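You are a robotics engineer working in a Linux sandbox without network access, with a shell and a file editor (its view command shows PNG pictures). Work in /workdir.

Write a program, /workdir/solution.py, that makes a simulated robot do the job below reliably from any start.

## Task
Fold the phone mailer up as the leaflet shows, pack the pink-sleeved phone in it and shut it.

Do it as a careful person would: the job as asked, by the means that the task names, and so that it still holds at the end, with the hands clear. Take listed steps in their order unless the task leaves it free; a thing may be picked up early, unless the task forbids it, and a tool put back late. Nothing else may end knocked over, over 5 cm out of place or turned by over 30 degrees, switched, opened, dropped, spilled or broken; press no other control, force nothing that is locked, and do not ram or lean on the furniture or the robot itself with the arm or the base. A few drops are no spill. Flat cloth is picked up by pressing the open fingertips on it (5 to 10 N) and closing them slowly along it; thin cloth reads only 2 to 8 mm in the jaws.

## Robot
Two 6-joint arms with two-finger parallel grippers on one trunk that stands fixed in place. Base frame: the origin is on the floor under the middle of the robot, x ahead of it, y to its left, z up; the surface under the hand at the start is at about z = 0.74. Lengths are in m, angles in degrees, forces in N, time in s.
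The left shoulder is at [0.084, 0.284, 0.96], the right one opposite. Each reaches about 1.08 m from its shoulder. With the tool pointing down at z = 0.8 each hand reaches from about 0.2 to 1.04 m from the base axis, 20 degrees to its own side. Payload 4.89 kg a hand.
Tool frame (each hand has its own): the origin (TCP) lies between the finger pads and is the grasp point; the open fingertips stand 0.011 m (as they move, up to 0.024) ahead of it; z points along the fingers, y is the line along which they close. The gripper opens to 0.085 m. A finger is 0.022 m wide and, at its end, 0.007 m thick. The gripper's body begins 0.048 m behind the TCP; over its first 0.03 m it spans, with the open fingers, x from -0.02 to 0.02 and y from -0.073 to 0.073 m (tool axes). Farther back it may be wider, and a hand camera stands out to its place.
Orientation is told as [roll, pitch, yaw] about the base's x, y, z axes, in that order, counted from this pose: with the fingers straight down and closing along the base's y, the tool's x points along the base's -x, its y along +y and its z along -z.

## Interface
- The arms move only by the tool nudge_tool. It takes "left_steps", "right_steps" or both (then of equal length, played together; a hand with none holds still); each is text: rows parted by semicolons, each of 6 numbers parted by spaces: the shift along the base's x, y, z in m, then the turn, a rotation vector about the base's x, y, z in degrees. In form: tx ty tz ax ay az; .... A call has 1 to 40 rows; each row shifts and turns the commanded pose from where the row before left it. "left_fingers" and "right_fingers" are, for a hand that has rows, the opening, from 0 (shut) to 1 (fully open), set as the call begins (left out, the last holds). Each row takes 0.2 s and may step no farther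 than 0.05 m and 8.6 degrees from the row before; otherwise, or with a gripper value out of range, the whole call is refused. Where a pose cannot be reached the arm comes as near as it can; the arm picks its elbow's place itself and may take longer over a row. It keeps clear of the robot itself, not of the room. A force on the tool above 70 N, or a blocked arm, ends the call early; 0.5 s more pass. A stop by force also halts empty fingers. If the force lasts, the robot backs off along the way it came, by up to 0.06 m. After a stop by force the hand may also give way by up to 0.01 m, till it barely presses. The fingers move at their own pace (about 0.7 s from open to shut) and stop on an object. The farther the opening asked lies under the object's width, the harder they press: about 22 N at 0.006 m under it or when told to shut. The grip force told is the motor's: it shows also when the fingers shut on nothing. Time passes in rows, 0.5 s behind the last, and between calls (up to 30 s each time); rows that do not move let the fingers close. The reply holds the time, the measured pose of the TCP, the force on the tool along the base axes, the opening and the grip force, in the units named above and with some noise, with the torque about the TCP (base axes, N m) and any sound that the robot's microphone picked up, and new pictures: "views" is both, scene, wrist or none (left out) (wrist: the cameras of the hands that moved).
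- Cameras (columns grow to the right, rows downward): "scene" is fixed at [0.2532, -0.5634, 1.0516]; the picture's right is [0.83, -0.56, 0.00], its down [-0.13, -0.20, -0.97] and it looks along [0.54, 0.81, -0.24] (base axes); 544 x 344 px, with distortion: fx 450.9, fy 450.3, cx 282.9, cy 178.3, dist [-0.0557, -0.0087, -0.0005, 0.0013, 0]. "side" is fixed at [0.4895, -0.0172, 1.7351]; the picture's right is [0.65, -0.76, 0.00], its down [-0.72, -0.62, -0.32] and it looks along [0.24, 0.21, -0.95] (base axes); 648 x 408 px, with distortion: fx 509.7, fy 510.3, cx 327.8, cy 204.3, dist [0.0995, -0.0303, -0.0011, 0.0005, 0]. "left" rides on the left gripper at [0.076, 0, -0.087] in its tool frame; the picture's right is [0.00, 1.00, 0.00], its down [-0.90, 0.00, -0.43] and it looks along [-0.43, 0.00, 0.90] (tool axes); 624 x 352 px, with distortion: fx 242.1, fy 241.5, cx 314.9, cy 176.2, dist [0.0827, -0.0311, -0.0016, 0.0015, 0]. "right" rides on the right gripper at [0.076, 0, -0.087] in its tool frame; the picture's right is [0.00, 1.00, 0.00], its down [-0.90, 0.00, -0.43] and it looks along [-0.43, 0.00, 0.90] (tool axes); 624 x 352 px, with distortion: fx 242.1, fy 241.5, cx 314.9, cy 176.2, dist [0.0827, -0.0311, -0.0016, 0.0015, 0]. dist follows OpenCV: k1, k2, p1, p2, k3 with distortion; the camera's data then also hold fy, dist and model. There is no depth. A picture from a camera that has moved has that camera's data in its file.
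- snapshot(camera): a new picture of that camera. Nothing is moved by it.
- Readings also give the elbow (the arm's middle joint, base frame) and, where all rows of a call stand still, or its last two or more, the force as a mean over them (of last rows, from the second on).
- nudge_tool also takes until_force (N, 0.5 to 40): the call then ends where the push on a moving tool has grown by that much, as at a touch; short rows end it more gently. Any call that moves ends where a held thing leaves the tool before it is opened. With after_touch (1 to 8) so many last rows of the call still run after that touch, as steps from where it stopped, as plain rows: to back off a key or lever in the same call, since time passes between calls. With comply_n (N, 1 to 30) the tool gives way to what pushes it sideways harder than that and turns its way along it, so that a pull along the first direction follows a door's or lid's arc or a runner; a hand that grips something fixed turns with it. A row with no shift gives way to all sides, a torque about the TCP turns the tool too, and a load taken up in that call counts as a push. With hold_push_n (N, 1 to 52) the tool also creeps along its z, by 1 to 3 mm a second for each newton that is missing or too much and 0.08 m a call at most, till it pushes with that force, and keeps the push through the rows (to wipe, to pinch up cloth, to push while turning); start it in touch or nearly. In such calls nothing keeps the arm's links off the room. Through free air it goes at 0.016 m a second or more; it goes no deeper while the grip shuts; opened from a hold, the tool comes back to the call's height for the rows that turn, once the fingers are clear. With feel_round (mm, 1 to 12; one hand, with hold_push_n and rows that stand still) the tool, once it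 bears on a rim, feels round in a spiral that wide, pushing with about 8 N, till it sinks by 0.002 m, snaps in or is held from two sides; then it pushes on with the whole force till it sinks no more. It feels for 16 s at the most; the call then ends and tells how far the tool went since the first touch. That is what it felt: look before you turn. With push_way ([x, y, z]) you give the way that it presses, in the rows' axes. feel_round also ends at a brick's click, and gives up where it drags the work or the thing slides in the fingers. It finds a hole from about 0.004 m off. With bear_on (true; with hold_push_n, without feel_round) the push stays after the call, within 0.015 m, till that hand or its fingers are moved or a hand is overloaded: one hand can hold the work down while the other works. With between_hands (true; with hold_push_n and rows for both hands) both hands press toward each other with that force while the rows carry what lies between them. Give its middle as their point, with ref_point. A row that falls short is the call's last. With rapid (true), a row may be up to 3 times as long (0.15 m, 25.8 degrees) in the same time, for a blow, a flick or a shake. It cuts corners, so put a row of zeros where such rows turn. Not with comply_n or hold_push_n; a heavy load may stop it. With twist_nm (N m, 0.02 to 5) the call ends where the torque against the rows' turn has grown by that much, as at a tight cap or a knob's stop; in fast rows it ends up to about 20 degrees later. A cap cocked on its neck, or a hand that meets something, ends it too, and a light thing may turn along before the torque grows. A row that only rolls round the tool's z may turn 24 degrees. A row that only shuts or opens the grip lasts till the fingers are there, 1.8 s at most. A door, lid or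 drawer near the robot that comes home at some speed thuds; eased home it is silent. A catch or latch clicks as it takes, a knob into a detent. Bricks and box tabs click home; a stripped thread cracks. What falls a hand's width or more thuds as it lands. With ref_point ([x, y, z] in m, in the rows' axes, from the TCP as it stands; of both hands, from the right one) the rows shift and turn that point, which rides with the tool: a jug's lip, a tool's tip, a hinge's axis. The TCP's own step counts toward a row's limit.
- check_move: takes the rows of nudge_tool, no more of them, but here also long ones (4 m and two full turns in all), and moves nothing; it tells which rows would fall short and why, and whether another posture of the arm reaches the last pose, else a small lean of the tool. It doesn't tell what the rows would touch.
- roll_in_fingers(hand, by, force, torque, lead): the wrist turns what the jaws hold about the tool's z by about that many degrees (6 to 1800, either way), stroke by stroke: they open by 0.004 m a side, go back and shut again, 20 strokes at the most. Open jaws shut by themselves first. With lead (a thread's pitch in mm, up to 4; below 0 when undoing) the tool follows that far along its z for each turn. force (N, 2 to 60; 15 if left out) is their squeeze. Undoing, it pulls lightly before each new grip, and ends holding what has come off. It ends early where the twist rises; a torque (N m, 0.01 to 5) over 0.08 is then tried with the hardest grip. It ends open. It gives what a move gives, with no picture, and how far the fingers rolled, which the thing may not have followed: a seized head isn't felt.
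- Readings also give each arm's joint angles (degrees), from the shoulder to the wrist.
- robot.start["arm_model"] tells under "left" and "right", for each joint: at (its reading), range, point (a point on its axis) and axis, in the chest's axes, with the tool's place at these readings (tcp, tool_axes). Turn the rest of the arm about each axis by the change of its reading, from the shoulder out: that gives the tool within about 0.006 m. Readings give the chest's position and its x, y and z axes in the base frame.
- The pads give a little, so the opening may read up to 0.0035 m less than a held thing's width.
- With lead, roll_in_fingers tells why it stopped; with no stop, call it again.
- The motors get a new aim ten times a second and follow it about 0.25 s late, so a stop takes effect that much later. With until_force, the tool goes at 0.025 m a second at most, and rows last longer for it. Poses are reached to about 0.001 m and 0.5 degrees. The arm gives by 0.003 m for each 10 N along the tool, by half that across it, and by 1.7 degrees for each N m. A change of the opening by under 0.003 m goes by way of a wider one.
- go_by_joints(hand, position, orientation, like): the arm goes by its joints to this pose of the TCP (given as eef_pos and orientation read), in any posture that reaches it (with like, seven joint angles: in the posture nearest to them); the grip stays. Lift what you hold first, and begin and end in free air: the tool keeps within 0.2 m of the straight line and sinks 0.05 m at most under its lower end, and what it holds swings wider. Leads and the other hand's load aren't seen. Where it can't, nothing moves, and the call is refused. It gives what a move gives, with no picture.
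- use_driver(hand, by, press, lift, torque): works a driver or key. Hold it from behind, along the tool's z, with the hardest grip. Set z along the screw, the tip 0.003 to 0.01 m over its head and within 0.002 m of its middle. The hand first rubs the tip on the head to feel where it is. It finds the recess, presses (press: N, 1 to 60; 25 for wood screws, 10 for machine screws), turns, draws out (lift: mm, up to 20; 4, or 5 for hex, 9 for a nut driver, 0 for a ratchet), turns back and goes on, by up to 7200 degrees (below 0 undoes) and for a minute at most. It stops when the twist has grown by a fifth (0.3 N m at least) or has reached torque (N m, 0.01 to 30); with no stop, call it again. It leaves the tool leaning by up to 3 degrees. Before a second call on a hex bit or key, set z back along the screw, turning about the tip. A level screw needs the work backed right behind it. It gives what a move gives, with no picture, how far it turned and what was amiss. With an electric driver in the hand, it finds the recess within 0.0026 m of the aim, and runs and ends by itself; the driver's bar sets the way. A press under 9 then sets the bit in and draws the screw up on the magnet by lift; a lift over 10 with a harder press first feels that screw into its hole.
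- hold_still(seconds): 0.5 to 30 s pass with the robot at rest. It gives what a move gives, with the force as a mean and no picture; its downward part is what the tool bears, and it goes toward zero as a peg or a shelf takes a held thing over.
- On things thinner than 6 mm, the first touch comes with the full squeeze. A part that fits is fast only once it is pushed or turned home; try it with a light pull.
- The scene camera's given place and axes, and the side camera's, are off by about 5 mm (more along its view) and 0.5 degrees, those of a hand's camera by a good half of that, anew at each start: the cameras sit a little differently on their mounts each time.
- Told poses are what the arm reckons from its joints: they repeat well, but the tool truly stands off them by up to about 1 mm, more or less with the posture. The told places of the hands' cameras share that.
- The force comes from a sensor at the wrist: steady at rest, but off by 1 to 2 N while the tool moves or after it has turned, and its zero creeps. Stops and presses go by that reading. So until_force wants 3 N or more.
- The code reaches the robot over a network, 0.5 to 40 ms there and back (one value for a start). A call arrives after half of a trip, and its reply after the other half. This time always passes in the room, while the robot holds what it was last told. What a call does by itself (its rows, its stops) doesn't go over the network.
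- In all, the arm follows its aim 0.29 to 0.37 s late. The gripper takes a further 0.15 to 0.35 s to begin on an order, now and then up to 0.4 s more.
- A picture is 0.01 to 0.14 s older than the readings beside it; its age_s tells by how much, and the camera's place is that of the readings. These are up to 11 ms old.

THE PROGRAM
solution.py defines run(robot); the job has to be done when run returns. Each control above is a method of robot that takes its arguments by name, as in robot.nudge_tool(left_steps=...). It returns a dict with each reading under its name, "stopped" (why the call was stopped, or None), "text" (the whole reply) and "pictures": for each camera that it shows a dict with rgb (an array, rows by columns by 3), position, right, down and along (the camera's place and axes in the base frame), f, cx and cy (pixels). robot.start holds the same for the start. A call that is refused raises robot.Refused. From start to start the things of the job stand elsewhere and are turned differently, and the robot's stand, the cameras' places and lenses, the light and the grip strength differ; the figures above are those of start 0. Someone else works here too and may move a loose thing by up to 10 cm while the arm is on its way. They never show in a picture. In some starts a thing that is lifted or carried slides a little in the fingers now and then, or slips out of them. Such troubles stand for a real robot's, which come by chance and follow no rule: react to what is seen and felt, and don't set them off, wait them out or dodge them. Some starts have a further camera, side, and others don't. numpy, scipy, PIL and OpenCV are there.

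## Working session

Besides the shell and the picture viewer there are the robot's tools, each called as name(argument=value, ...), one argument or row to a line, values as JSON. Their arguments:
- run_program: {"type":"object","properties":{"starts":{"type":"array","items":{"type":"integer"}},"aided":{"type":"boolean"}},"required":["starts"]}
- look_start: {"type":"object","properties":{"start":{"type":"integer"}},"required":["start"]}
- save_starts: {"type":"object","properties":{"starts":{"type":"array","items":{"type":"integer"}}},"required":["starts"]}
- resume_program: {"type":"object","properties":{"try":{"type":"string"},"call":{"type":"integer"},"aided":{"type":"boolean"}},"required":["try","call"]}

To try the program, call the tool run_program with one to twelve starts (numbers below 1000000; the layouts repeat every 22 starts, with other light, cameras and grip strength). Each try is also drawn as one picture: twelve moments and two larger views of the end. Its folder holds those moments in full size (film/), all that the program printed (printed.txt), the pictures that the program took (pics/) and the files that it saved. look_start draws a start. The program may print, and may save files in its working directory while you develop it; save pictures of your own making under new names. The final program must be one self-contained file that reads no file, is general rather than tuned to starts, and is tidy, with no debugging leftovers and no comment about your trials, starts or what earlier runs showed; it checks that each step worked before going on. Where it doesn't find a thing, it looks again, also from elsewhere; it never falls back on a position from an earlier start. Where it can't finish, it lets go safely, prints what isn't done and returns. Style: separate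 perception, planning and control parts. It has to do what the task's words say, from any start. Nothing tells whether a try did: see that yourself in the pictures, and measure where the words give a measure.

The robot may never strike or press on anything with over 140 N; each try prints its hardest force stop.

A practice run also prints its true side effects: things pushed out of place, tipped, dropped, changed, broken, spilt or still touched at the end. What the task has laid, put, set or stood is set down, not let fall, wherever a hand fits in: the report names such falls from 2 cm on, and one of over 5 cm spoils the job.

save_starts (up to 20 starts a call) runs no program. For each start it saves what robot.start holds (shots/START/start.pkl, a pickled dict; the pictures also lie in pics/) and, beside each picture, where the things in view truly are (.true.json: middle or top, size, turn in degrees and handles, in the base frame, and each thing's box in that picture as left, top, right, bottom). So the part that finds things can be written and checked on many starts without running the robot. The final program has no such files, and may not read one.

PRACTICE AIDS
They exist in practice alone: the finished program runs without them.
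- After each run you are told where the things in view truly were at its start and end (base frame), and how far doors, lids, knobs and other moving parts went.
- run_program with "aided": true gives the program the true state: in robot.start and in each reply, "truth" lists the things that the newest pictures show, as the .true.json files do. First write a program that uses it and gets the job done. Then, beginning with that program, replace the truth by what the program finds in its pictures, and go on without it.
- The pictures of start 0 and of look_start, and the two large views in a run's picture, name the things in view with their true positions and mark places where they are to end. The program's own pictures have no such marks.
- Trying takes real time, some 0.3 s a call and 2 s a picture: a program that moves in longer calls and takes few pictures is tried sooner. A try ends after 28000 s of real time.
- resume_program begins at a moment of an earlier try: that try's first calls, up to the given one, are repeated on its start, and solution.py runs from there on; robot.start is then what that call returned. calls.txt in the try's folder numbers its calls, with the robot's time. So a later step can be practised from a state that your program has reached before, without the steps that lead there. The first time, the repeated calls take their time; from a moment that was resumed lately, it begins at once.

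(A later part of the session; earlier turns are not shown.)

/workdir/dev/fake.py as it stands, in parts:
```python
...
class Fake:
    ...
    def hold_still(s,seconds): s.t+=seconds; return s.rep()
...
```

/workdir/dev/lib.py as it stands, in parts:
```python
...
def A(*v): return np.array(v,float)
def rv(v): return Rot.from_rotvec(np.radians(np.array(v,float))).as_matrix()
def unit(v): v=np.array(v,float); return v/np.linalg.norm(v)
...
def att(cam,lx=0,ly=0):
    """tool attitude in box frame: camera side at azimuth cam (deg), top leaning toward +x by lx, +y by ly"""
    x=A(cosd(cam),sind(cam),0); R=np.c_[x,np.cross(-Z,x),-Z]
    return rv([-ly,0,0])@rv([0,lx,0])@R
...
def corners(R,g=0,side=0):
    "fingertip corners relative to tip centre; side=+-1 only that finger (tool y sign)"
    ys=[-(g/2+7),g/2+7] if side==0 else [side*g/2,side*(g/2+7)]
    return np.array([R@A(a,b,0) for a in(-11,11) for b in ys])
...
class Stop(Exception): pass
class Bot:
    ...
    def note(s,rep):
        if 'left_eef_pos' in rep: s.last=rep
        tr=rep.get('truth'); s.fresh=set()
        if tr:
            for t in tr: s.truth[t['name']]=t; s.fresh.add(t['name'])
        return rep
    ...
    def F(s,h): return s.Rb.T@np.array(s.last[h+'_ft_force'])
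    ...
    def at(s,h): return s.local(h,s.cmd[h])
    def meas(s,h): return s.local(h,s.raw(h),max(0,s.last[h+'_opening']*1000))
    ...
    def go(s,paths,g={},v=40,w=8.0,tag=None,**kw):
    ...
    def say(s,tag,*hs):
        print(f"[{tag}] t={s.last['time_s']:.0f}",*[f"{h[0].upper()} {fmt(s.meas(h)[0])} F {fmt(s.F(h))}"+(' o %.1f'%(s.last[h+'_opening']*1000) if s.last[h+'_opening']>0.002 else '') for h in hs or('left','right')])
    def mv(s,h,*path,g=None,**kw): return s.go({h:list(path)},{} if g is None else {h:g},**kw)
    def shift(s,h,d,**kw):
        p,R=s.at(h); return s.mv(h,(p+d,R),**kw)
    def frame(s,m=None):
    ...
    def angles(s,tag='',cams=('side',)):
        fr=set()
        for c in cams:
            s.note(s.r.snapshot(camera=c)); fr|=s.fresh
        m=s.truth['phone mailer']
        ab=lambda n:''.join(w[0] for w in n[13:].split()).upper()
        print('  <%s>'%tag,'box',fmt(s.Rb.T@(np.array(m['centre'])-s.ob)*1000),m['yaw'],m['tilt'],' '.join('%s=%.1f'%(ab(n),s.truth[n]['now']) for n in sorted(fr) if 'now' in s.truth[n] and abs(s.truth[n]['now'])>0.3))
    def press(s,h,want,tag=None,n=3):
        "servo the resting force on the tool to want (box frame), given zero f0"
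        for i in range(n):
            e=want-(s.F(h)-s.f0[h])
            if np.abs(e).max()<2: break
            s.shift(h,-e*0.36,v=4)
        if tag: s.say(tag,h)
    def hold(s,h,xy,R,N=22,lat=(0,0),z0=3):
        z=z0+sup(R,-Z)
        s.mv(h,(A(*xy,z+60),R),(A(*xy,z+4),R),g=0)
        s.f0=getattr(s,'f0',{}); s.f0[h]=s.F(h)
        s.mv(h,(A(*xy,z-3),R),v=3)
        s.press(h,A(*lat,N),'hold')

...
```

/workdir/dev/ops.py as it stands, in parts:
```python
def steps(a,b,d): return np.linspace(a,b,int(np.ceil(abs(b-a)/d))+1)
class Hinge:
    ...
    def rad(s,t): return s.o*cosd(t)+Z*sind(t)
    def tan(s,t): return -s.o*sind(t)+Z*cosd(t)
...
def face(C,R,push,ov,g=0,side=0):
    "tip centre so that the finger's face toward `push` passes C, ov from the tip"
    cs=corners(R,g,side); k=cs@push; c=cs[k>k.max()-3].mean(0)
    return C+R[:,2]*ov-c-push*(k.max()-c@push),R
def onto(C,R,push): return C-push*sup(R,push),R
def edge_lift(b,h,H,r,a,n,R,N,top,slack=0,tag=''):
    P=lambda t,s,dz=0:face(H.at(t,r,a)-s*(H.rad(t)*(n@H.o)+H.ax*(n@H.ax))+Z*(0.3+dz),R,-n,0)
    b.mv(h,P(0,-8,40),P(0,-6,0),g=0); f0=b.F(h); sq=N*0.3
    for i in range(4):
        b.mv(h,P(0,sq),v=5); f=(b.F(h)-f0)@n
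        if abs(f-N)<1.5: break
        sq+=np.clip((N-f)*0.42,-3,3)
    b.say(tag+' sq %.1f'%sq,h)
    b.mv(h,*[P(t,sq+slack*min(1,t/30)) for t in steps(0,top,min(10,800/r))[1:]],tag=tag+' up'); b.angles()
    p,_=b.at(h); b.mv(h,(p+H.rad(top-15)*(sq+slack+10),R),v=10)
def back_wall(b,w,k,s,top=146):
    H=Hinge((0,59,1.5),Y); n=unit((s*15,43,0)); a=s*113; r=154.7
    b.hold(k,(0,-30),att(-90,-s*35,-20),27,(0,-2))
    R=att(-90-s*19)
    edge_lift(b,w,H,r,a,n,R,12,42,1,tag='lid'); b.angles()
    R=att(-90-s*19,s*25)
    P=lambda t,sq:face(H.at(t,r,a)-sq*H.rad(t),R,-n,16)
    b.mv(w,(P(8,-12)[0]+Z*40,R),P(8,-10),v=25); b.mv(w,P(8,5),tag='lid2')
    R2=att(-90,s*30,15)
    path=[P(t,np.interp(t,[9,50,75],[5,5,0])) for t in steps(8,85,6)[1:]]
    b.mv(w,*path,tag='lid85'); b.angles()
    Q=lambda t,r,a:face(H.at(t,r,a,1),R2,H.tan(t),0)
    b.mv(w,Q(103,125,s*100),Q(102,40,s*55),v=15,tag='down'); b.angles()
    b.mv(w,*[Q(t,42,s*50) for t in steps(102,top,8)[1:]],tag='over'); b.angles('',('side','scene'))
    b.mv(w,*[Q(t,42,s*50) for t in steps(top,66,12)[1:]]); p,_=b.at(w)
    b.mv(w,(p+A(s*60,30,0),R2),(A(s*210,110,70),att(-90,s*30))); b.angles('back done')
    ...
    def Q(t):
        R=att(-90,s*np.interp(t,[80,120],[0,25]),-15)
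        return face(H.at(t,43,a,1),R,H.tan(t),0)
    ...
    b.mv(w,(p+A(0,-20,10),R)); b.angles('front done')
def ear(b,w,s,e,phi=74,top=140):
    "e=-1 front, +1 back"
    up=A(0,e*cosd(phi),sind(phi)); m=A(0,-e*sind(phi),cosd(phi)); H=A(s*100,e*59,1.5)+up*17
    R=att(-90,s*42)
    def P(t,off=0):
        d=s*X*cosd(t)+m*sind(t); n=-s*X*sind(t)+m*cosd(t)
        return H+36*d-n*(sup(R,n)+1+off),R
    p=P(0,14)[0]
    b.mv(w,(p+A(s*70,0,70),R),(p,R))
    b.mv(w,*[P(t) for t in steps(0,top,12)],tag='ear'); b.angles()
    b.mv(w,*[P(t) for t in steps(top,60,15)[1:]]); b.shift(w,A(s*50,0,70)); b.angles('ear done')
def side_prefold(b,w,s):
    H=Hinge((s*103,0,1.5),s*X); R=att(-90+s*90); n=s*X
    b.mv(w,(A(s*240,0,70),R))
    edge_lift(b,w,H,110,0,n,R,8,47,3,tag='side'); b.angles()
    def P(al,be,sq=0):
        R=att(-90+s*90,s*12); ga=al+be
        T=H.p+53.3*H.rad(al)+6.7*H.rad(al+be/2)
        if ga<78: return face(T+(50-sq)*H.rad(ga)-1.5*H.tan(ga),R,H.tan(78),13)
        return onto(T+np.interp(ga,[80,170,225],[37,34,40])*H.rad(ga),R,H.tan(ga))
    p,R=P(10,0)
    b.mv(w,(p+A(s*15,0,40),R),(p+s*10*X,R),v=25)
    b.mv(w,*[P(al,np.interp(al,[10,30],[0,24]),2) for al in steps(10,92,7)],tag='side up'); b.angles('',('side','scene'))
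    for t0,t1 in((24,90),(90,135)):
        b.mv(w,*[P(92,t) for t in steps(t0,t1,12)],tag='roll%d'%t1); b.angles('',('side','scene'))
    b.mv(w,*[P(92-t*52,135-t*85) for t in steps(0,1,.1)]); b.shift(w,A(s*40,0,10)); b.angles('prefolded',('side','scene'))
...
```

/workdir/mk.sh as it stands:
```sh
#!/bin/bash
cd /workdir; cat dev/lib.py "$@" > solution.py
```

resume_program(
  try="021_start1",
  call=65,
  aided=true,
)

```text
start 1: the program ran to its end; ended at 127 s after 53 calls; force stops 0; side effects: post mailer is still touched; picture: runs/022_start1/film.png
truly, at the start (base frame, m): phone mailer middle [0.759, 0.046, 0.741], turned -129.0 degrees; pink-sleeved phone middle [0.74, 0.314, 0.75], turned 128.0 degrees; phone mailer inside top [0.762, 0.044, 0.743], turned -129.0 degrees; phone mailer left front ear middle [0.773, 0.197, 0.741], turned to -0.0 degrees (shut 90.0, open 0.0); phone mailer right inner wall middle [0.64, -0.101, 0.741], turned to 0.0 degrees (shut 90.0, open 0.0); phone mailer front wall middle [0.693, 0.1, 0.741], turned to 0.0 degrees (shut 90.0, open 0.0); phone mailer right wall top middle [0.659, -0.078, 0.741], turned to 0.0 degrees (shut 90.0, open 0.0); phone mailer right outer wall middle [0.677, -0.055, 0.741], turned to -0.0 degrees (shut 90.0, open 0.0); phone mailer right front ear middle [0.615, 0.002, 0.741], turned to -0.0 degrees (shut 90.0, open 0.0); phone mailer left wall top middle [0.86, 0.17, 0.741], turned to 0.0 degrees (shut 90.0, open 0.0); phone mailer left outer wall middle [0.841, 0.147, 0.741], turned to -0.0 degrees (shut 90.0, open 0.0); phone mailer left inner wall middle [0.879, 0.193, 0.741], turned to 0.0 degrees (shut 90.0, open 0.0); phone mailer right back ear middle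 [0.745, -0.105, 0.741], turned to 0.0 degrees (shut 90.0, open 0.0); phone mailer right lid wing middle [0.822, -0.148, 0.741], turned to 0.0 degrees (shut 90.0, open 0.0); phone mailer left back ear middle [0.904, 0.091, 0.741], turned to 0.0 degrees (shut 90.0, open 0.0)
truly, at the end (base frame, m): phone mailer middle [0.758, 0.048, 0.741], turned -129.0 degrees; pink-sleeved phone middle [0.74, 0.314, 0.75], turned 128.0 degrees; phone mailer inside top [0.761, 0.045, 0.743], turned -129.0 degrees; phone mailer front wall middle [0.705, 0.091, 0.766], turned to 69.2 degrees (shut 90.0, open 0.0); phone mailer back wall middle [0.814, 0.002, 0.765], turned to 60.8 degrees (shut 90.0, open 0.0); phone mailer right back ear middle [0.728, -0.069, 0.775], turned to 67.2 degrees (shut 90.0, open 0.0); phone mailer right front ear middle [0.654, -0.009, 0.774], turned to 68.5 degrees (shut 90.0, open 0.0); phone mailer left outer wall middle [0.84, 0.149, 0.742], turned to 0.1 degrees (shut 90.0, open 0.0); phone mailer right lid wing middle [0.776, -0.11, 0.84], turned to 1.0 degrees (shut 90.0, open 0.0); phone mailer left front ear middle [0.783, 0.189, 0.764], turned to -4.8 degrees (shut 90.0, open 0.0); phone mailer left back ear middle [0.893, 0.1, 0.763], turned to -1.2 degrees (shut 90.0, open 0.0); phone mailer right outer wall middle [0.676, -0.053, 0.742], turned to 0.2 degrees (shut 90.0, open 0.0); phone mailer lid middle [0.846, -0.023, 0.838], turned to 0.2 degrees (shut 90.0, open 0.0); phone mailer right wall top middle [0.657, -0.076, 0.742], turned to 2.3 degrees (shut 90.0, open 0.0); phone mailer left wall top middle [0.859, 0.172, 0.742], turned to -0.0 degrees (shut 90.0, open 0.0); phone mailer right inner wall middle [0.639, -0.099, 0.742],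 turned to -1.5 degrees (shut 90.0, open 0.0)
truly, parts that move: phone mailer left front ear turns from 90 (shut) to 0 (open) degrees: -0 at the start, -15.7 to -0 on the way, -4.8 at the end; phone mailer right inner wall turns from 90 (shut) to 0 (open) degrees: 0 at the start, -1.6 to 0 on the way, -1.5 at the end; phone mailer front wall turns from 90 (shut) to 0 (open) degrees: 0 at the start, 0 to 142.9 on the way, 69.2 at the end; phone mailer right wall top turns from 90 (shut) to 0 (open) degrees: 0 at the start, 0 to 2.3 on the way, 2.3 at the end; phone mailer right outer wall turns from 90 (shut) to 0 (open) degrees: -0 at the start, -0 to 0.2 on the way, 0.2 at the end; phone mailer right front ear turns from 90 (shut) to 0 (open) degrees: -0 at the start, -15.7 to 136.2 on the way, 68.5 at the end; phone mailer left wall top turns from 90 (shut) to 0 (open) degrees: 0 at the start, 0 to 0 on the way, -0 at the end; phone mailer left outer wall turns from 90 (shut) to 0 (open) degrees: -0 at the start, -0 to 0.2 on the way, 0.1 at the end
5 1.0 -129.0 0 BW=60.8 FW=69.2 LBE=-1.3 LFE=-4.8 RBE=67.3 RFE=68.5 RIW=-1.6 RLW=1.1 RWT=2.3
  <> box -0.9 -0.5 1.0 -129.0 0 BW=60.8 FW=69.2 LBE=-1.3 LFE=-4.8 RBE=67.3 RFE=68.5 RIW=-1.6 RLW=1.1 RWT=2.3
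[side up] t=97 R 91.7 1.1 97.3 F 1.1 0.6 0.1
  <> box -0.9 -0.5 1.0 -129.0 0 BW=60.8 FW=69.2 LBE=-1.3 LFE=-4.8 RBE=67.3 RFE=68.5 RIW=-1.6 RLW=1.1 RWT=2.3
[roll90] t=99 R 60.7 0.9 60.6 F 0.7 0.3 0.4
  <> box -0.9 -0.5 1.0 -129.0 0 BW=60.8 FW=69.2 LBE=-1.3 LFE=-4.8 RBE=67.3 RFE=68.5 RIW=-1.6 RLW=1.1 RWT=2.3
[roll135] t=101 R 60.2 1.0 34.7 F 0.3 0.3 0.8
  <> box -0.9 -0.5 1.0 -129.0 0 BW=60.8 FW=69.2 LBE=-1.3 LFE=-4.8 RBE=67.3 RFE=68.5 RIW=-1.5 RLW=1.1 RWT=2.3
  <prefolded> box -0.9 -0.5 1.0 -129.0 0 BW=60.8 FW=69.2 LBE=-1.3 LFE=-4.8 RBE=67.3 RFE=68.5 RIW=-1.5 RLW=1.1 RWT=2.3
[vin] t=109 R 107.9 0.7 49.5 F 0.6 -0.7 -0.9 o 72.1
  <> box -0.9 -0.5 1.0 -129.0 0 BW=60.8 FW=69.2 LBE=-1.3 LFE=-4.8 RBE=67.3 RFE=68.5 RIW=-1.5 RLW=1.1 RWT=2.3
[vup] t=111 R 78.6 1.5 64.7 F 0.6 -0.8 -1.2 o 72.1
  <> box -0.9 -0.5 1.0 -129.0 0 BW=60.8 FW=69.2 LBE=-1.3 LFE=-4.8 RBE=67.3 RFE=68.5 RIW=-1.5 RLW=1.1 RWT=2.3
[v60] t=112 R 82.5 1.3 60.5 F -0.2 -0.8 -0.7 o 59.8
  <> box -0.9 -0.5 1.0 -129.0 0 BW=60.8 FW=69.2 LBE=-1.3 LFE=-4.8 RBE=67.3 RFE=68.5 RIW=-1.5 RLW=1.1 RWT=2.3
[v50] t=114 R 86.2 0.8 57.4 F -0.1 -0.6 -0.5 o 50.0
  <> box -0.9 -0.5 1.0 -129.0 0 BW=60.8 FW=69.2 LBE=-1.3 LFE=-4.8 RBE=67.3 RFE=68.5 RIW=-1.5 RLW=1.1 RWT=2.3
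[v48] t=116 R 81.6 1.3 48.2 F -0.2 -0.5 -0.8 o 48.3
  <> box -0.9 -0.5 1.0 -129.0 0 BW=60.8 FW=69.2 LBE=-1.3 LFE=-4.8 RBE=67.3 RFE=68.5 RIW=-1.5 RLW=1.1 RWT=2.3
[v48] t=118 R 79.6 1.0 35.6 F -0.5 -0.2 -0.5 o 48.3
  <> box -0.9 -0.5 1.0 -129.0 0 BW=60.8 FW=69.2 LBE=-1.3 LFE=-4.8 RBE=67.3 RFE=68.5 RIW=-1.5 RLW=1.1 RWT=2.3
[v38] t=119 R 84.6 1.7 26.1 F -0.5 -0.4 -0.1 o 38.5
  <> box -0.9 -0.5 1.0 -129.0 0 BW=60.8 FW=69.2 LBE=-1.3 LFE=-4.8 RBE=67.3 RFE=68.5 RIW=-1.5 RLW=1.1 RWT=2.3
[v28] t=121 R 89.9 1.7 22.0 F -1.1 -0.7 -0.3 o 27.6
  <> box -0.9 -0.5 1.0 -129.0 0 BW=60.8 FW=69.2 LBE=-1.3 LFE=-4.8 RBE=67.3 RFE=68.5 RIW=-1.5 RLW=1.0 RWT=2.3
[v18] t=122 R 94.4 0.9 21.7 F -1.1 -0.7 -0.6 o 17.5
  <> box -0.9 -0.5 1.0 -129.0 0 BW=60.8 FW=69.2 LBE=-1.3 LFE=-4.8 RBE=67.3 RFE=68.5 RIW=-1.5 RLW=1.0 RWT=2.3
[pinch] t=124 R 99.0 1.8 21.8 F -1.0 -0.5 -0.7
  <> box -0.9 -0.5 1.0 -129.0 0 BW=60.8 FW=69.2 LBE=-1.2 LFE=-4.8 RBE=67.3 RFE=68.5 RIW=-1.5 RLW=1.0 RWT=2.3
  <locked> box -0.9 -0.5 1.0 -129.0 0 BW=60.8 FW=69.2 LBE=-1.2 LFE=-4.8 RBE=67.2 RFE=68.5 RIW=-1.5 RLW=1.0 RWT=2.3
```

```bash
cd /workdir; head -4 runs/022_start1/printed.txt; ls runs/022_start1/pics | head -20; python3 -c "
import cv2
a=cv2.imread('runs/020_start1/pics/013_right.png'); cv2.imwrite('tmp/a.png',cv2.resize(a,None,fx=2,fy=2,interpolation=cv2.INTER_CUBIC))"
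```

```text
[side sq 1.8] t=89 R 224.3 1.3 -0.0 F 6.5 2.0 1.0
[side up] t=91 R 186.4 1.1 77.4 F 0.4 0.7 0.3
  <> box -0.9 -0.5 1.0 -129.0 0 BW=60.8 FW=69.2 LBE=-1.3 LFE=-4.8 RBE=67.3 RFE=68.5 RIW=-1.6 RLW=1.1 RWT=2.3
  <> box -0.9 -0.5 1.0 -129.0 0 BW=60.8 FW=69.2 LBE=-1.3 LFE=-4.8 RBE=67.3 RFE=68.5 RIW=-1.6 RLW=1.1 RWT=2.3
080_side.json
080_side.png
090_side.json
090_side.png
092_side.json
092_side.png
096_side.json
096_side.png
097_scene.json
097_scene.png
099_side.json
099_side.png
100_scene.json
100_scene.png
102_side.json
102_side.png
103_scene.json
103_scene.png
106_side.json
106_side.png
```

View /workdir/tmp/a.png

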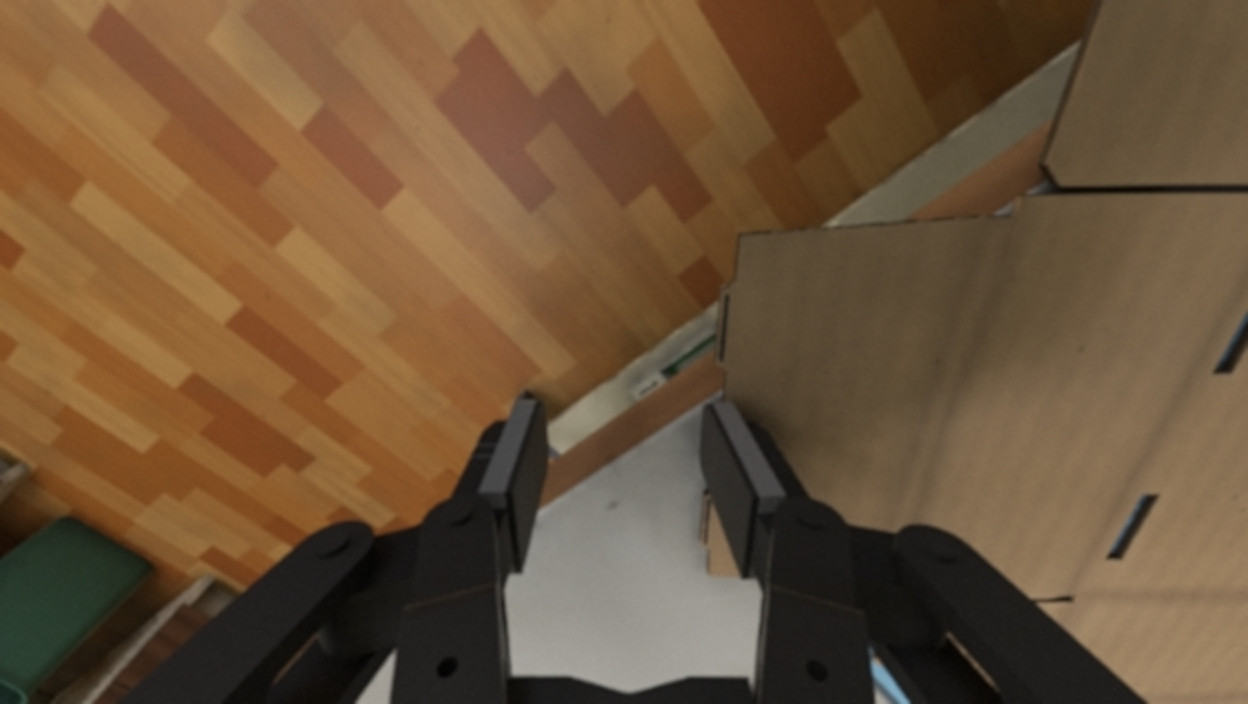

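```bash
cd /workdir; python3 - <<'EOF'
s=open('dev/ops.py').read()
i=s.index('def edge_lift'); j=s.index('def back_wall')
s=s[:i]+'''def align(a,b):
    c=np.cross(a,b); n=np.linalg.norm(c)
    return np.eye(3) if n<1e-9 else Rot.from_rotvec(c/n*np.arctan2(n,a@b)).as_matrix()
def edge_lift(b,h,H,r,a,n,R,N,top,tag=''):
    def P(t,s,dz=0):
        T=rv(H.ax*t); e=np.cross(Z,n); Q=align(e,T@e)
        return face(H.at(t,r,a)-s*(T@n)+(T@Z)*0.3+Z*dz,Q@R,-Q@n,0)
    b.mv(h,P(0,-8,40),P(0,-6,0),g=0); f0=b.F(h); sq=N*0.3
    for i in range(4):
        b.mv(h,P(0,sq),v=5); f=(b.F(h)-f0)@n
        if abs(f-N)<1.5: break
        sq+=np.clip((N-f)*0.42,-3,3)
    b.say(tag+' sq %.1f'%sq,h)
    b.mv(h,*[P(t,sq) for t in steps(0,top,min(10,800/r))[1:]],tag=tag+' up'); b.angles()
    f=np.linalg.norm(b.F(h)-f0)
    b.mv(h,P(top,-6),v=10)
    if f<3: print('lost edge'); raise Stop()
'''+s[j:]
i=s.index('def side_prefold')
s=s[:i]+'''def side_wall(b,w,s):
    H=Hinge((s*103,0,1.5),s*X); R=att(-90+s*90); n=s*X
    b.mv(w,(A(s*240,0,70),R))
    edge_lift(b,w,Hinge((s*159,0,1.5),n),54,0,n,R,12,56,tag='side'); b.angles()
    g=48; sd=int(np.sign(att(-90)[:,1]@(-n)))
    def P(al,be,sq=0):
        ga=al+be; R=att(-90,s*np.interp(ga,[60,160,200,225],[0,20,10,0]))
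        T=H.p+53.3*H.rad(al)+6.7*H.rad(al+be/2)
        if ga<80: return face(T+(50-sq)*H.rad(ga)-1.5*H.tan(ga),R,R[:,1]*sd,13,g,sd)
        C=T+np.interp(ga,[80,170,225],[37,36,42])*H.rad(ga); cs=corners(R,g,sd); t=H.tan(ga); c=cs.mean(0)
        return C-c-t*((cs-c)@t).max(),R
    p,R=P(0,16)
    b.mv(w,(p+A(s*20,0,70),R),g=g); b.mv(w,(p+s*10*X,R),v=25)
    b.mv(w,P(0,16,2),v=6,tag='touch')
    b.mv(w,*[P(al,np.interp(al,[0,20],[16,34]),2) for al in steps(0,40,7)[1:]],tag='side 40'); b.angles()
    if b.truth['phone mailer right outer wall']['now']<15: raise Stop()
    b.mv(w,*[P(al,34,1) for al in steps(40,92,7)[1:]],tag='side up'); b.angles('',('side','scene'))
    for t0,t1 in((34,90),(90,115),(115,135)):
        b.mv(w,*[P(92,t) for t in steps(t0,t1,12)[1:]],tag='roll%d'%t1); b.angles('',(w,'side'))
    V=lambda z,g:(A(s*(104.5-g/2),0,z),att(-90))
    for g,z in((38,22),(28,20),(18,20)):
        b.mv(w,V(z,g),g=g,v=6,w=6,tag='v%d'%g); b.angles('',(w,))
    b.mv(w,*[V(20,9.7)]*5,g=0,tag='pinch'); b.angles('',(w,'side'))
    b.mv(w,*[V(20,9.7)]*3,g=30); b.shift(w,Z*80); b.angles('locked',(w,'side','scene'))
'''
open('dev/ops.py','w').write(s)
s=open('dev/lib.py').read()
i=s.index("        print('  <%s>'%tag"); j=s.index('    def press')
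s=s[:i]+'''        old=s.__dict__.setdefault('old',{}); ch=[]
        for n in sorted(fr):
            if 'now' in s.truth[n] and abs(s.truth[n]['now']-old.get(n,0))>1: old[n]=s.truth[n]['now']; ch.append('%s=%.0f'%(ab(n),old[n]))
        bx=(*(s.Rb.T@(np.array(m['centre'])-s.ob)*1000).round(),m['yaw'],m['tilt'])
        print('  <%s>'%tag,*(['box',*bx] if bx!=old.get('bx') else []),*ch); old['bx']=bx
'''+s[j:]
open('dev/lib.py','w').write(s)
EOF
cat > dev/e6.py <<'EOF'
def main(b):
    b.frame(); w,k,s='right','left',1
    side_wall(b,w,s)
EOF
./mk.sh dev/ops.py dev/e6.py; sed -i "s/if f<3: print/if f<3 and not hasattr(b.r,'worst'): print/; s/\['now'\]<15: raise/['now']<15 and not hasattr(b.r,'worst'): raise/" dev/ops.py;./mk.sh dev/ops.py dev/e6.py; python3 dev/fake.py 1
```

```text
1 calls 22 t 27 {'hands': np.float64(232.217), 'arms': np.float64(249.661), 'd': np.float64(0.651)}
```

resume_program(
  try="021_start1",
  call=65,
  aided=true,
)

```text
start 1: the program ran to its end; ended at 117 s after 39 calls; force stops 0; side effects: post mailer right inner is still touched; picture: runs/023_start1/film.png
truly, at the start (base frame, m): phone mailer middle [0.759, 0.046, 0.741], turned -129.0 degrees; pink-sleeved phone middle [0.74, 0.314, 0.75], turned 128.0 degrees; phone mailer inside top [0.762, 0.044, 0.743], turned -129.0 degrees; phone mailer left front ear middle [0.773, 0.197, 0.741], turned to -0.0 degrees (shut 90.0, open 0.0); phone mailer right inner wall middle [0.64, -0.101, 0.741], turned to 0.0 degrees (shut 90.0, open 0.0); phone mailer front wall middle [0.693, 0.1, 0.741], turned to 0.0 degrees (shut 90.0, open 0.0); phone mailer right wall top middle [0.659, -0.078, 0.741], turned to 0.0 degrees (shut 90.0, open 0.0); phone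 mailer right outer wall middle [0.677, -0.055, 0.741], turned to -0.0 degrees (shut 90.0, open 0.0); phone mailer right front ear middle [0.615, 0.002, 0.741], turned to -0.0 degrees (shut 90.0, open 0.0); phone mailer left wall top middle [0.86, 0.17, 0.741], turned to 0.0 degrees (shut 90.0, open 0.0); phone mailer left outer wall middle [0.841, 0.147, 0.741], turned to -0.0 degrees (shut 90.0, open 0.0); phone mailer left inner wall middle [0.879, 0.193, 0.741], turned to 0.0 degrees (shut 90.0, open 0.0); phone mailer right back ear middle [0.745, -0.105, 0.741], turned to 0.0 degrees (shut 90.0, open 0.0); phone mailer right lid wing middle [0.822, -0.148, 0.741], turned to 0.0 degrees (shut 90.0, open 0.0); phone mailer left back ear middle [0.904, 0.091, 0.741], turned to 0.0 degrees (shut 90.0, open 0.0)
truly, at the end (base frame, m): phone mailer middle [0.757, 0.046, 0.741], turned -129.0 degrees; pink-sleeved phone middle [0.74, 0.314, 0.75], turned 128.0 degrees; phone mailer inside top [0.76, 0.043, 0.743], turned -129.0 degrees; phone mailer right inner wall middle [0.687, -0.042, 0.802], turned to 92.7 degrees (shut 90.0, open 0.0); phone mailer right wall top middle [0.673, -0.059, 0.788], turned to 7.7 degrees (shut 90.0, open 0.0); phone mailer right outer wall middle [0.683, -0.046, 0.764], turned to 55.5 degrees (shut 90.0, open 0.0); phone mailer right front ear middle [0.653, -0.009, 0.775], turned to 72.0 degrees (shut 90.0, open 0.0); phone mailer right back ear middle [0.728, -0.07, 0.775], turned to 69.4 degrees (shut 90.0, open 0.0); phone mailer front wall middle [0.703, 0.09, 0.766], turned to 66.0 degrees (shut 90.0, open 0.0); phone mailer back wall middle [0.813, 0.001, 0.765], turned to 61.1 degrees (shut 90.0, open 0.0); phone mailer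 left outer wall middle [0.839, 0.147, 0.742], turned to 0.5 degrees (shut 90.0, open 0.0); phone mailer right lid wing middle [0.776, -0.112, 0.84], turned to 1.1 degrees (shut 90.0, open 0.0); phone mailer left front ear middle [0.781, 0.189, 0.764], turned to -4.8 degrees (shut 90.0, open 0.0); phone mailer left back ear middle [0.892, 0.099, 0.763], turned to -1.2 degrees (shut 90.0, open 0.0); phone mailer left wall top middle [0.857, 0.171, 0.742], turned to -0.0 degrees (shut 90.0, open 0.0); phone mailer lid middle [0.845, -0.025, 0.838], turned to -0.6 degrees (shut 90.0, open 0.0)
truly, parts that move: phone mailer left front ear turns from 90 (shut) to 0 (open) degrees: -0 at the start, -4.8 to -0 on the way, -4.8 at the end; phone mailer right inner wall turns from 90 (shut) to 0 (open) degrees: 0 at the start, 0 to 98.1 on the way, 92.7 at the end; phone mailer front wall turns from 90 (shut) to 0 (open) degrees: 0 at the start, 0 to 69.2 on the way, 66 at the end; phone mailer right wall top turns from 90 (shut) to 0 (open) degrees: 0 at the start, 0 to 12.2 on the way, 7.7 at the end; phone mailer right outer wall turns from 90 (shut) to 0 (open) degrees: -0 at the start, -0.1 to 92.7 on the way, 55.5 at the end; phone mailer right front ear turns from 90 (shut) to 0 (open) degrees: -0 at the start, -0 to 96.1 on the way, 72 at the end; phone mailer left wall top turns from 90 (shut) to 0 (open) degrees: 0 at the start, 0 to 0 on the way, -0 at the end; phone mailer left outer wall turns from 90 (shut) to 0 (open) degrees: -0 at the start, -0 to 0.5 on the way, 0.5 at the end
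[side sq 3.6] t=86 R 223.5 1.3 -0.2 F 12.8 0.2 4.8
[side up] t=88 R 199.6 1.5 44.9 F 7.8 0.1 6.9
  <> box -2.0 0.0 1.0 -129.0 0 BW=61 FW=69 LBE=-1 LFE=-5 RBE=67 RFE=68 RIW=47 RLW=1 RWT=11
  <> RIW=19 RWT=0
[touch] t=95 R 240.7 0.6 0.5 F 4.7 -0.8 1.0 o 48.3
[side 40] t=96 R 191.2 0.4 72.0 F 0.9 -0.0 -1.3 o 47.6
  <> RIW=41 ROW=34 RWT=12
[side up] t=99 R 104.8 0.8 85.6 F 0.7 -1.1 0.4 o 47.6
  <> BW=59 FW=66 RBE=89 RFE=89 RIW=34 ROW=89 RWT=9
[roll90] t=100 R 85.1 1.3 54.9 F 0.7 0.3 5.5 o 48.3
  <> RBE=96 RFE=96 RIW=78 ROW=93 RWT=10
[roll115] t=102 R 82.2 1.5 48.4 F -3.4 -1.6 17.5 o 52.5
  <> BW=61 RBE=88 RFE=88 RIW=98 ROW=86 RWT=4
   !! ['stopped in row 2 (right hand): the held thing left the tool; the commanded pose is now the measured one']
[roll135] t=104 R 87.0 1.0 35.9 F -0.0 -0.9 1.9 o 52.2
  <> RBE=90 RFE=89 RIW=92 ROW=89 RWT=10
[v38] t=105 R 87.2 0.8 28.3 F 7.3 0.5 13.5 o 46.5
  <> RIW=98 RWT=5
[v28] t=107 R 91.2 0.4 23.7 F 4.5 -1.0 9.3 o 39.9
  <>
[v18] t=108 R 93.6 0.5 23.9 F -5.4 -1.1 5.6 o 39.9
  <> box -0.0 0.0 1.0 -129.0 0
[pinch] t=110 R 96.6 0.2 24.1 F -6.3 -1.5 7.4 o 39.5
  <> box 3.0 -0.0 1.0 -129.0 0
   !! ['stopped in row 2 (right hand): the held thing left the tool; the commanded pose is now the measured one']
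  <locked> box 1.0 -0.0 1.0 -129.0 0 RBE=69 RFE=72 RIW=93 ROW=56 RWT=8
```

```bash
cd /workdir
sed -n '36,44p' runs/021_start1/calls.txt
cat > dev/e7.py <<'EOF'
def main(b):
    b.frame(); w,k,s='right','left',1
    H=Hinge((0,-59,1.5),-Y); a=-s*35; R=att(-90,s*25,-15)
    Q=lambda t:onto(H.at(t,np.interp(t,[100,170],[34,40]),a,-1),R,H.tan(t))
    b.angles('start')
    for top,wait,n in((140,0,1),(140,20,1),(140,0,4),(160,0,1),(175,0,1),(185,0,1),(185,10,1)):
        b.mv(w,*[Q(t) for i in range(n) for t in [*steps(66,top,12),*(steps(top,66,12) if i<n-1 else [])]],tag='top %d w%d n%d'%(top,wait,n)); b.angles('',(w,))
        if wait: b.note(b.r.hold_still(seconds=wait)); b.say('waited',w); b.angles('',(w,))
        b.mv(w,*[Q(t) for t in steps(top,60,12)]); b.angles('rest',(w,))
EOF
./mk.sh dev/ops.py dev/e7.py; python3 dev/fake.py 1
```

```text
36 45.2 s nudge_tool
37 46.9 s nudge_tool
38 46.9 s snapshot
39 48.0 s nudge_tool
40 48.0 s snapshot
41 49.5 s nudge_tool
42 53.4 s nudge_tool
43 53.4 s snapshot
44 53.5 s snapshot
1 calls 15 t 76 {'hands': np.float64(206.29), 'arms': np.float64(202.795), 'd': np.float64(0.583)}
```

resume_program(
  try="021_start1",
  call=45,
  aided=true,
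)

```text
start 1: the program ran to its end; ended at 135 s after 35 calls; force stops 0; side effects: post mailer is still touched; picture: runs/024_start1/film.png
truly, at the start (base frame, m): phone mailer middle [0.759, 0.046, 0.741], turned -129.0 degrees; pink-sleeved phone middle [0.74, 0.314, 0.75], turned 128.0 degrees; phone mailer inside top [0.762, 0.044, 0.743], turned -129.0 degrees; phone mailer left front ear middle [0.773, 0.197, 0.741], turned to -0.0 degrees (shut 90.0, open 0.0); phone mailer right inner wall middle [0.64, -0.101, 0.741], turned to 0.0 degrees (shut 90.0, open 0.0); phone mailer front wall middle [0.693, 0.1, 0.741], turned to 0.0 degrees (shut 90.0, open 0.0); phone mailer right wall top middle [0.659, -0.078, 0.741], turned to 0.0 degrees (shut 90.0, open 0.0); phone mailer right outer wall middle [0.677, -0.055, 0.741], turned to -0.0 degrees (shut 90.0, open 0.0); phone mailer right front ear middle [0.615, 0.002, 0.741], turned to -0.0 degrees (shut 90.0, open 0.0); phone mailer left wall top middle [0.86, 0.17, 0.741], turned to 0.0 degrees (shut 90.0, open 0.0); phone mailer left outer wall middle [0.841, 0.147, 0.741], turned to -0.0 degrees (shut 90.0, open 0.0); phone mailer left inner wall middle [0.879, 0.193, 0.741], turned to 0.0 degrees (shut 90.0, open 0.0); phone mailer right back ear middle [0.745, -0.105, 0.741], turned to 0.0 degrees (shut 90.0, open 0.0); phone mailer right lid wing middle [0.822, -0.148, 0.741], turned to 0.0 degrees (shut 90.0, open 0.0); phone mailer left back ear middle [0.904, 0.091, 0.741], turned to 0.0 degrees (shut 90.0, open 0.0)
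truly, at the end (base frame, m): phone mailer middle [0.76, 0.046, 0.741], turned -129.0 degrees; pink-sleeved phone middle [0.74, 0.314, 0.75], turned 128.0 degrees; phone mailer inside top [0.763, 0.043, 0.743], turned -129.0 degrees; phone mailer back wall middle [0.815, 0.002, 0.765], turned to 64.1 degrees (shut 90.0, open 0.0); phone mailer front wall middle [0.716, 0.081, 0.768], turned to 95.8 degrees (shut 90.0, open 0.0); phone mailer right front ear middle [0.628, -0.002, 0.768], turned to -37.8 degrees (shut 90.0, open 0.0); phone mailer left outer wall middle [0.841, 0.147, 0.742], turned to 0.0 degrees (shut 90.0, open 0.0); phone mailer lid middle [0.843, -0.021, 0.841], turned to 0.5 degrees (shut 90.0, open 0.0); phone mailer left back ear middle [0.894, 0.1, 0.764], turned to -1.2 degrees (shut 90.0, open 0.0); phone mailer right outer wall middle [0.678, -0.055, 0.742], turned to 0.1 degrees (shut 90.0, open 0.0); phone mailer left front ear middle [0.777, 0.185, 0.768], turned to -43.2 degrees (shut 90.0, open 0.0); phone mailer right back ear middle [0.736, -0.096, 0.764], turned to -1.2 degrees (shut 90.0, open 0.0); phone mailer left wall top middle [0.86, 0.17, 0.742], turned to -0.0 degrees (shut 90.0, open 0.0); phone mailer right wall top middle [0.659, -0.078, 0.742], turned to -0.0 degrees (shut 90.0, open 0.0); phone mailer left lid wing middle [0.913, 0.065, 0.843], turned to -0.0 degrees (shut 90.0, open 0.0); phone mailer right lid wing middle [0.773, -0.108, 0.843], turned to 1.0 degrees (shut 90.0, open 0.0)
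truly, parts that move: phone mailer left front ear turns from 90 (shut) to 0 (open) degrees: -0 at the start, -75.8 to -0 on the way, -43.2 at the end; phone mailer right inner wall turns from 90 (shut) to 0 (open) degrees: 0 at the start, 0 to 0 on the way, -0 at the end; phone mailer front wall turns from 90 (shut) to 0 (open) degrees: 0 at the start, 0 to 160.1 on the way, 95.8 at the end; phone mailer right wall top turns from 90 (shut) to 0 (open) degrees: 0 at the start, 0 to 0 on the way, -0 at the end; phone mailer right outer wall turns from 90 (shut) to 0 (open) degrees: -0 at the start, -0 to 0.1 on the way, 0.1 at the end; phone mailer right front ear turns from 90 (shut) to 0 (open) degrees: -0 at the start, -67.5 to -0 on the way, -37.8 at the end; phone mailer left wall top turns from 90 (shut) to 0 (open) degrees: 0 at the start, 0 to 0 on the way, -0 at the end; phone mailer left outer wall turns from 90 (shut) to 0 (open) degrees: -0 at the start, -0 to 0.1 on the way, 0 at the end
  <start> box -0.0 0.0 1.0 -129.0 0 BW=64 FW=72 LBE=-1 LFE=-5 RBE=-1 RFE=-5 RLW=1
[top 140 w0 n1] t=59 R 34.9 -37.0 32.9 F 0.2 -6.1 0.9
  <> FW=136
  <rest> FW=74
[top 140 w20 n1] t=63 R 35.1 -36.8 32.5 F -0.0 -5.7 0.7
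  <> FW=137
[waited] t=84 R 35.1 -36.4 32.7 F 0.4 -5.2 1.2
  <> LFE=-6 RFE=-6
  <rest> FW=79
[top 140 w0 n4] t=99 R 35.3 -37.1 32.1 F 0.1 -6.3 0.5
  <> FW=137
  <rest> FW=79
[top 160 w0 n1] t=104 R 34.9 -31.5 25.2 F 2.7 -18.5 11.0
  <> FW=147 LFE=-26 RFE=-26
  <rest> FW=82 LFE=-13 RFE=-13
[top 175 w0 n1] t=109 R 35.1 -27.8 19.1 F 2.0 -17.5 13.3
  <> FW=157 LFE=-62 RFE=-62
  <rest> FW=87 LFE=-34 RFE=-32
[top 185 w0 n1] t=115 R 35.5 -25.4 16.5 F 3.3 -18.2 22.2
  <> FW=160 LFE=-75 RFE=-67
  <rest> FW=90 LFE=-37 RFE=-34
[top 185 w10 n1] t=121 R 35.4 -25.1 16.7 F 2.8 -16.0 22.2
  <> FW=160 LFE=-75 RFE=-68
[waited] t=132 R 35.4 -24.6 16.7 F 2.6 -15.3 22.4
  <> box -1.0 1.0 1.0 -129.0 0
  <rest> FW=96 LFE=-43 RFE=-38
```

```bash
cd /workdir
python3 - <<'EOF'
import sys; sys.path.insert(0,'dev')
exec(open('dev/lib.py').read()); exec(open('dev/ops.py').read())
R=att(-90,25,-15); H=Hinge((0,-59,1.5),-Y)
for tip,th,F in(((34.9,-37,32.9),136,6),((34.9,-31.5,25.2),147,21),((35.1,-27.8,19.1),157,22),((35.5,-25.4,16.5),160,29)):
    c=corners(R)+A(*tip)-H.p; u=c@H.o; z=c[:,2]; r=np.hypot(u,z)
    print(th,F,np.degrees(np.arctan2(z,u)+np.arcsin(1.5/r)),r)
EOF
```

```text
136 6 [138.6 132.4 118.3 111.3] [45.8 48.9 28.4 33.2]
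147 21 [150.5 143.6 137.8 127.2] [45.5 47.5 25.2 28.7]
157 22 [159.4 152.2 154.4 141.6] [46.1 47.2 24.4 26.5]
160 29 [163.4 156.3 162.  149.2] [47.4 48.1 25.5 26.8]
```

```bash
cd /workdir; python3 - <<'EOF'
s=open('dev/ops.py').read()
i=s.index('def back_wall'); j=s.index('def ear')
s=s[:i]+'''def crease(b,w,H,a,R,t0,top,wait):
    Q=lambda t:onto(H.at(t,np.interp(t,[100,170],[34,40]),a,-1),R,H.tan(t))
    t=top+6; b.mv(w,*[Q(x) for x in steps(t0,t,10)])
    for i in range(4):
        p,M=b.meas(w); c=corners(M)+p-H.p; u=c@H.o; z=c[:,2]
        th=np.degrees(np.arctan2(z,u)+np.arcsin(1.5/np.hypot(u,z))).max()-3
        if th>top-1.5 or t>top+24: break
        t+=min(10,(top-th)*1.4); b.mv(w,Q(t),w=4)
    b.say('crease %.0f %.0f'%(t,th),w); b.angles()
    b.note(b.r.hold_still(seconds=wait))
    b.mv(w,*[Q(x) for x in steps(t,75,12)[1:]])
def back_wall(b,w,k,s,top=151):
    H=Hinge((0,59,1.5),Y); n=unit((s*15,43,0)); a=s*113; r=101.7
    b.hold(k,(0,-30),att(-90,-s*35,-20),27,(0,-2))
    R=att(-90-s*19)
    edge_lift(b,w,Hinge((0,112,1.5),Y),r,a,n,R,12,38,tag='lid'); b.angles()
    R=att(-90-s*19,s*25)
    P=lambda al,be,sq:face(H.at(al,53,a,0)+(r-sq)*H.rad(al+be)-1.5*H.tan(al+be),R,-n,15)
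    b.mv(w,(P(0,11,-12)[0]+Z*40,R),P(0,11,-8),v=25); b.mv(w,P(0,11,2),tag='lid2')
    R2=att(-90,s*30,15)
    b.mv(w,*[P(t,np.interp(t,[0,12],[11,21]),2) for t in steps(0,68,5)[1:]],tag='lid85'); b.angles()
    Q=lambda t,r,a:face(H.at(t,r,a,1),R2,H.tan(t),0)
    b.mv(w,Q(108,125,s*100),Q(102,42,s*55),v=15,tag='down'); b.angles()
    crease(b,w,H,s*50,R2,102,top,25); p,_=b.at(w)
    b.mv(w,(p+A(s*60,40,0),R2),(A(s*210,130,70),att(-90,s*30))); b.angles('back done')
def front_wall(b,w,k,s,top=151):
    H=Hinge((0,-59,1.5),-Y); a=-s*35; r=53
    b.shift(k,Z*25); b.hold(k,(s*5,14),att(-90,-s*35),30,(0,5))
    R=att(-90)
    b.mv(w,(A(s*210,-140,90),R))
    edge_lift(b,w,H,r,a,-Y,R,15,48,tag='front'); b.angles()
    R=att(-90,0,-15); n=-R[:,0]
    P=lambda t,sq:face(H.at(t,r,a)-sq*H.rad(t),R,n,9)
    b.mv(w,(P(18,-10)[0]+Z*20,R),(P(18,0)[0]-Y*8,R),v=20)
    path=[P(t,np.interp(t,[20,40,60],[3,3,0])) for t in steps(18,70,10)]
    def Q(t):
        R=att(-90,s*np.interp(t,[80,110],[0,25]),-15)
        return face(H.at(t,43,a,1),R,H.tan(t),0)
    b.mv(w,*path,*[Q(t) for t in steps(80,110,10)])
    crease(b,w,H,a,Q(110)[1],115,top,25); p,R=b.at(w)
    b.mv(w,(p+A(0,-20,10),R)); b.angles('front done')
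'''+s[j:]
s=s.replace("phi=74,top=140","phi=87,top=145").replace("p=P(0,14)[0]","p=P(-25,10)[0]").replace("steps(0,top,12)],tag='ear'","steps(-25,top,12)],tag='ear'")
open('dev/ops.py','w').write(s)
EOF
cat > dev/e4.py <<'EOF'
def main(b):
    b.frame(); w,k,s='right','left',1
    b.go({k:[(A(-40,-30,150),att(-90,-35))],w:[(A(130,220,150),att(-109))]},{k:0,w:0})
    back_wall(b,w,k,s); front_wall(b,w,k,s)
    ear(b,w,s,-1); ear(b,w,s,1)
    b.shift(k,Z*25); b.hold(k,(-s*10,0),att(-90,-s*35),22,(0,0))
    side_wall(b,w,s)
EOF
./mk.sh dev/ops.py dev/e4.py; python3 dev/fake.py 1
```

```text
1 calls 73 t 151 {'hands': np.float64(11.454), 'arms': np.float64(31.391), 'd': np.float64(0.748)}
```

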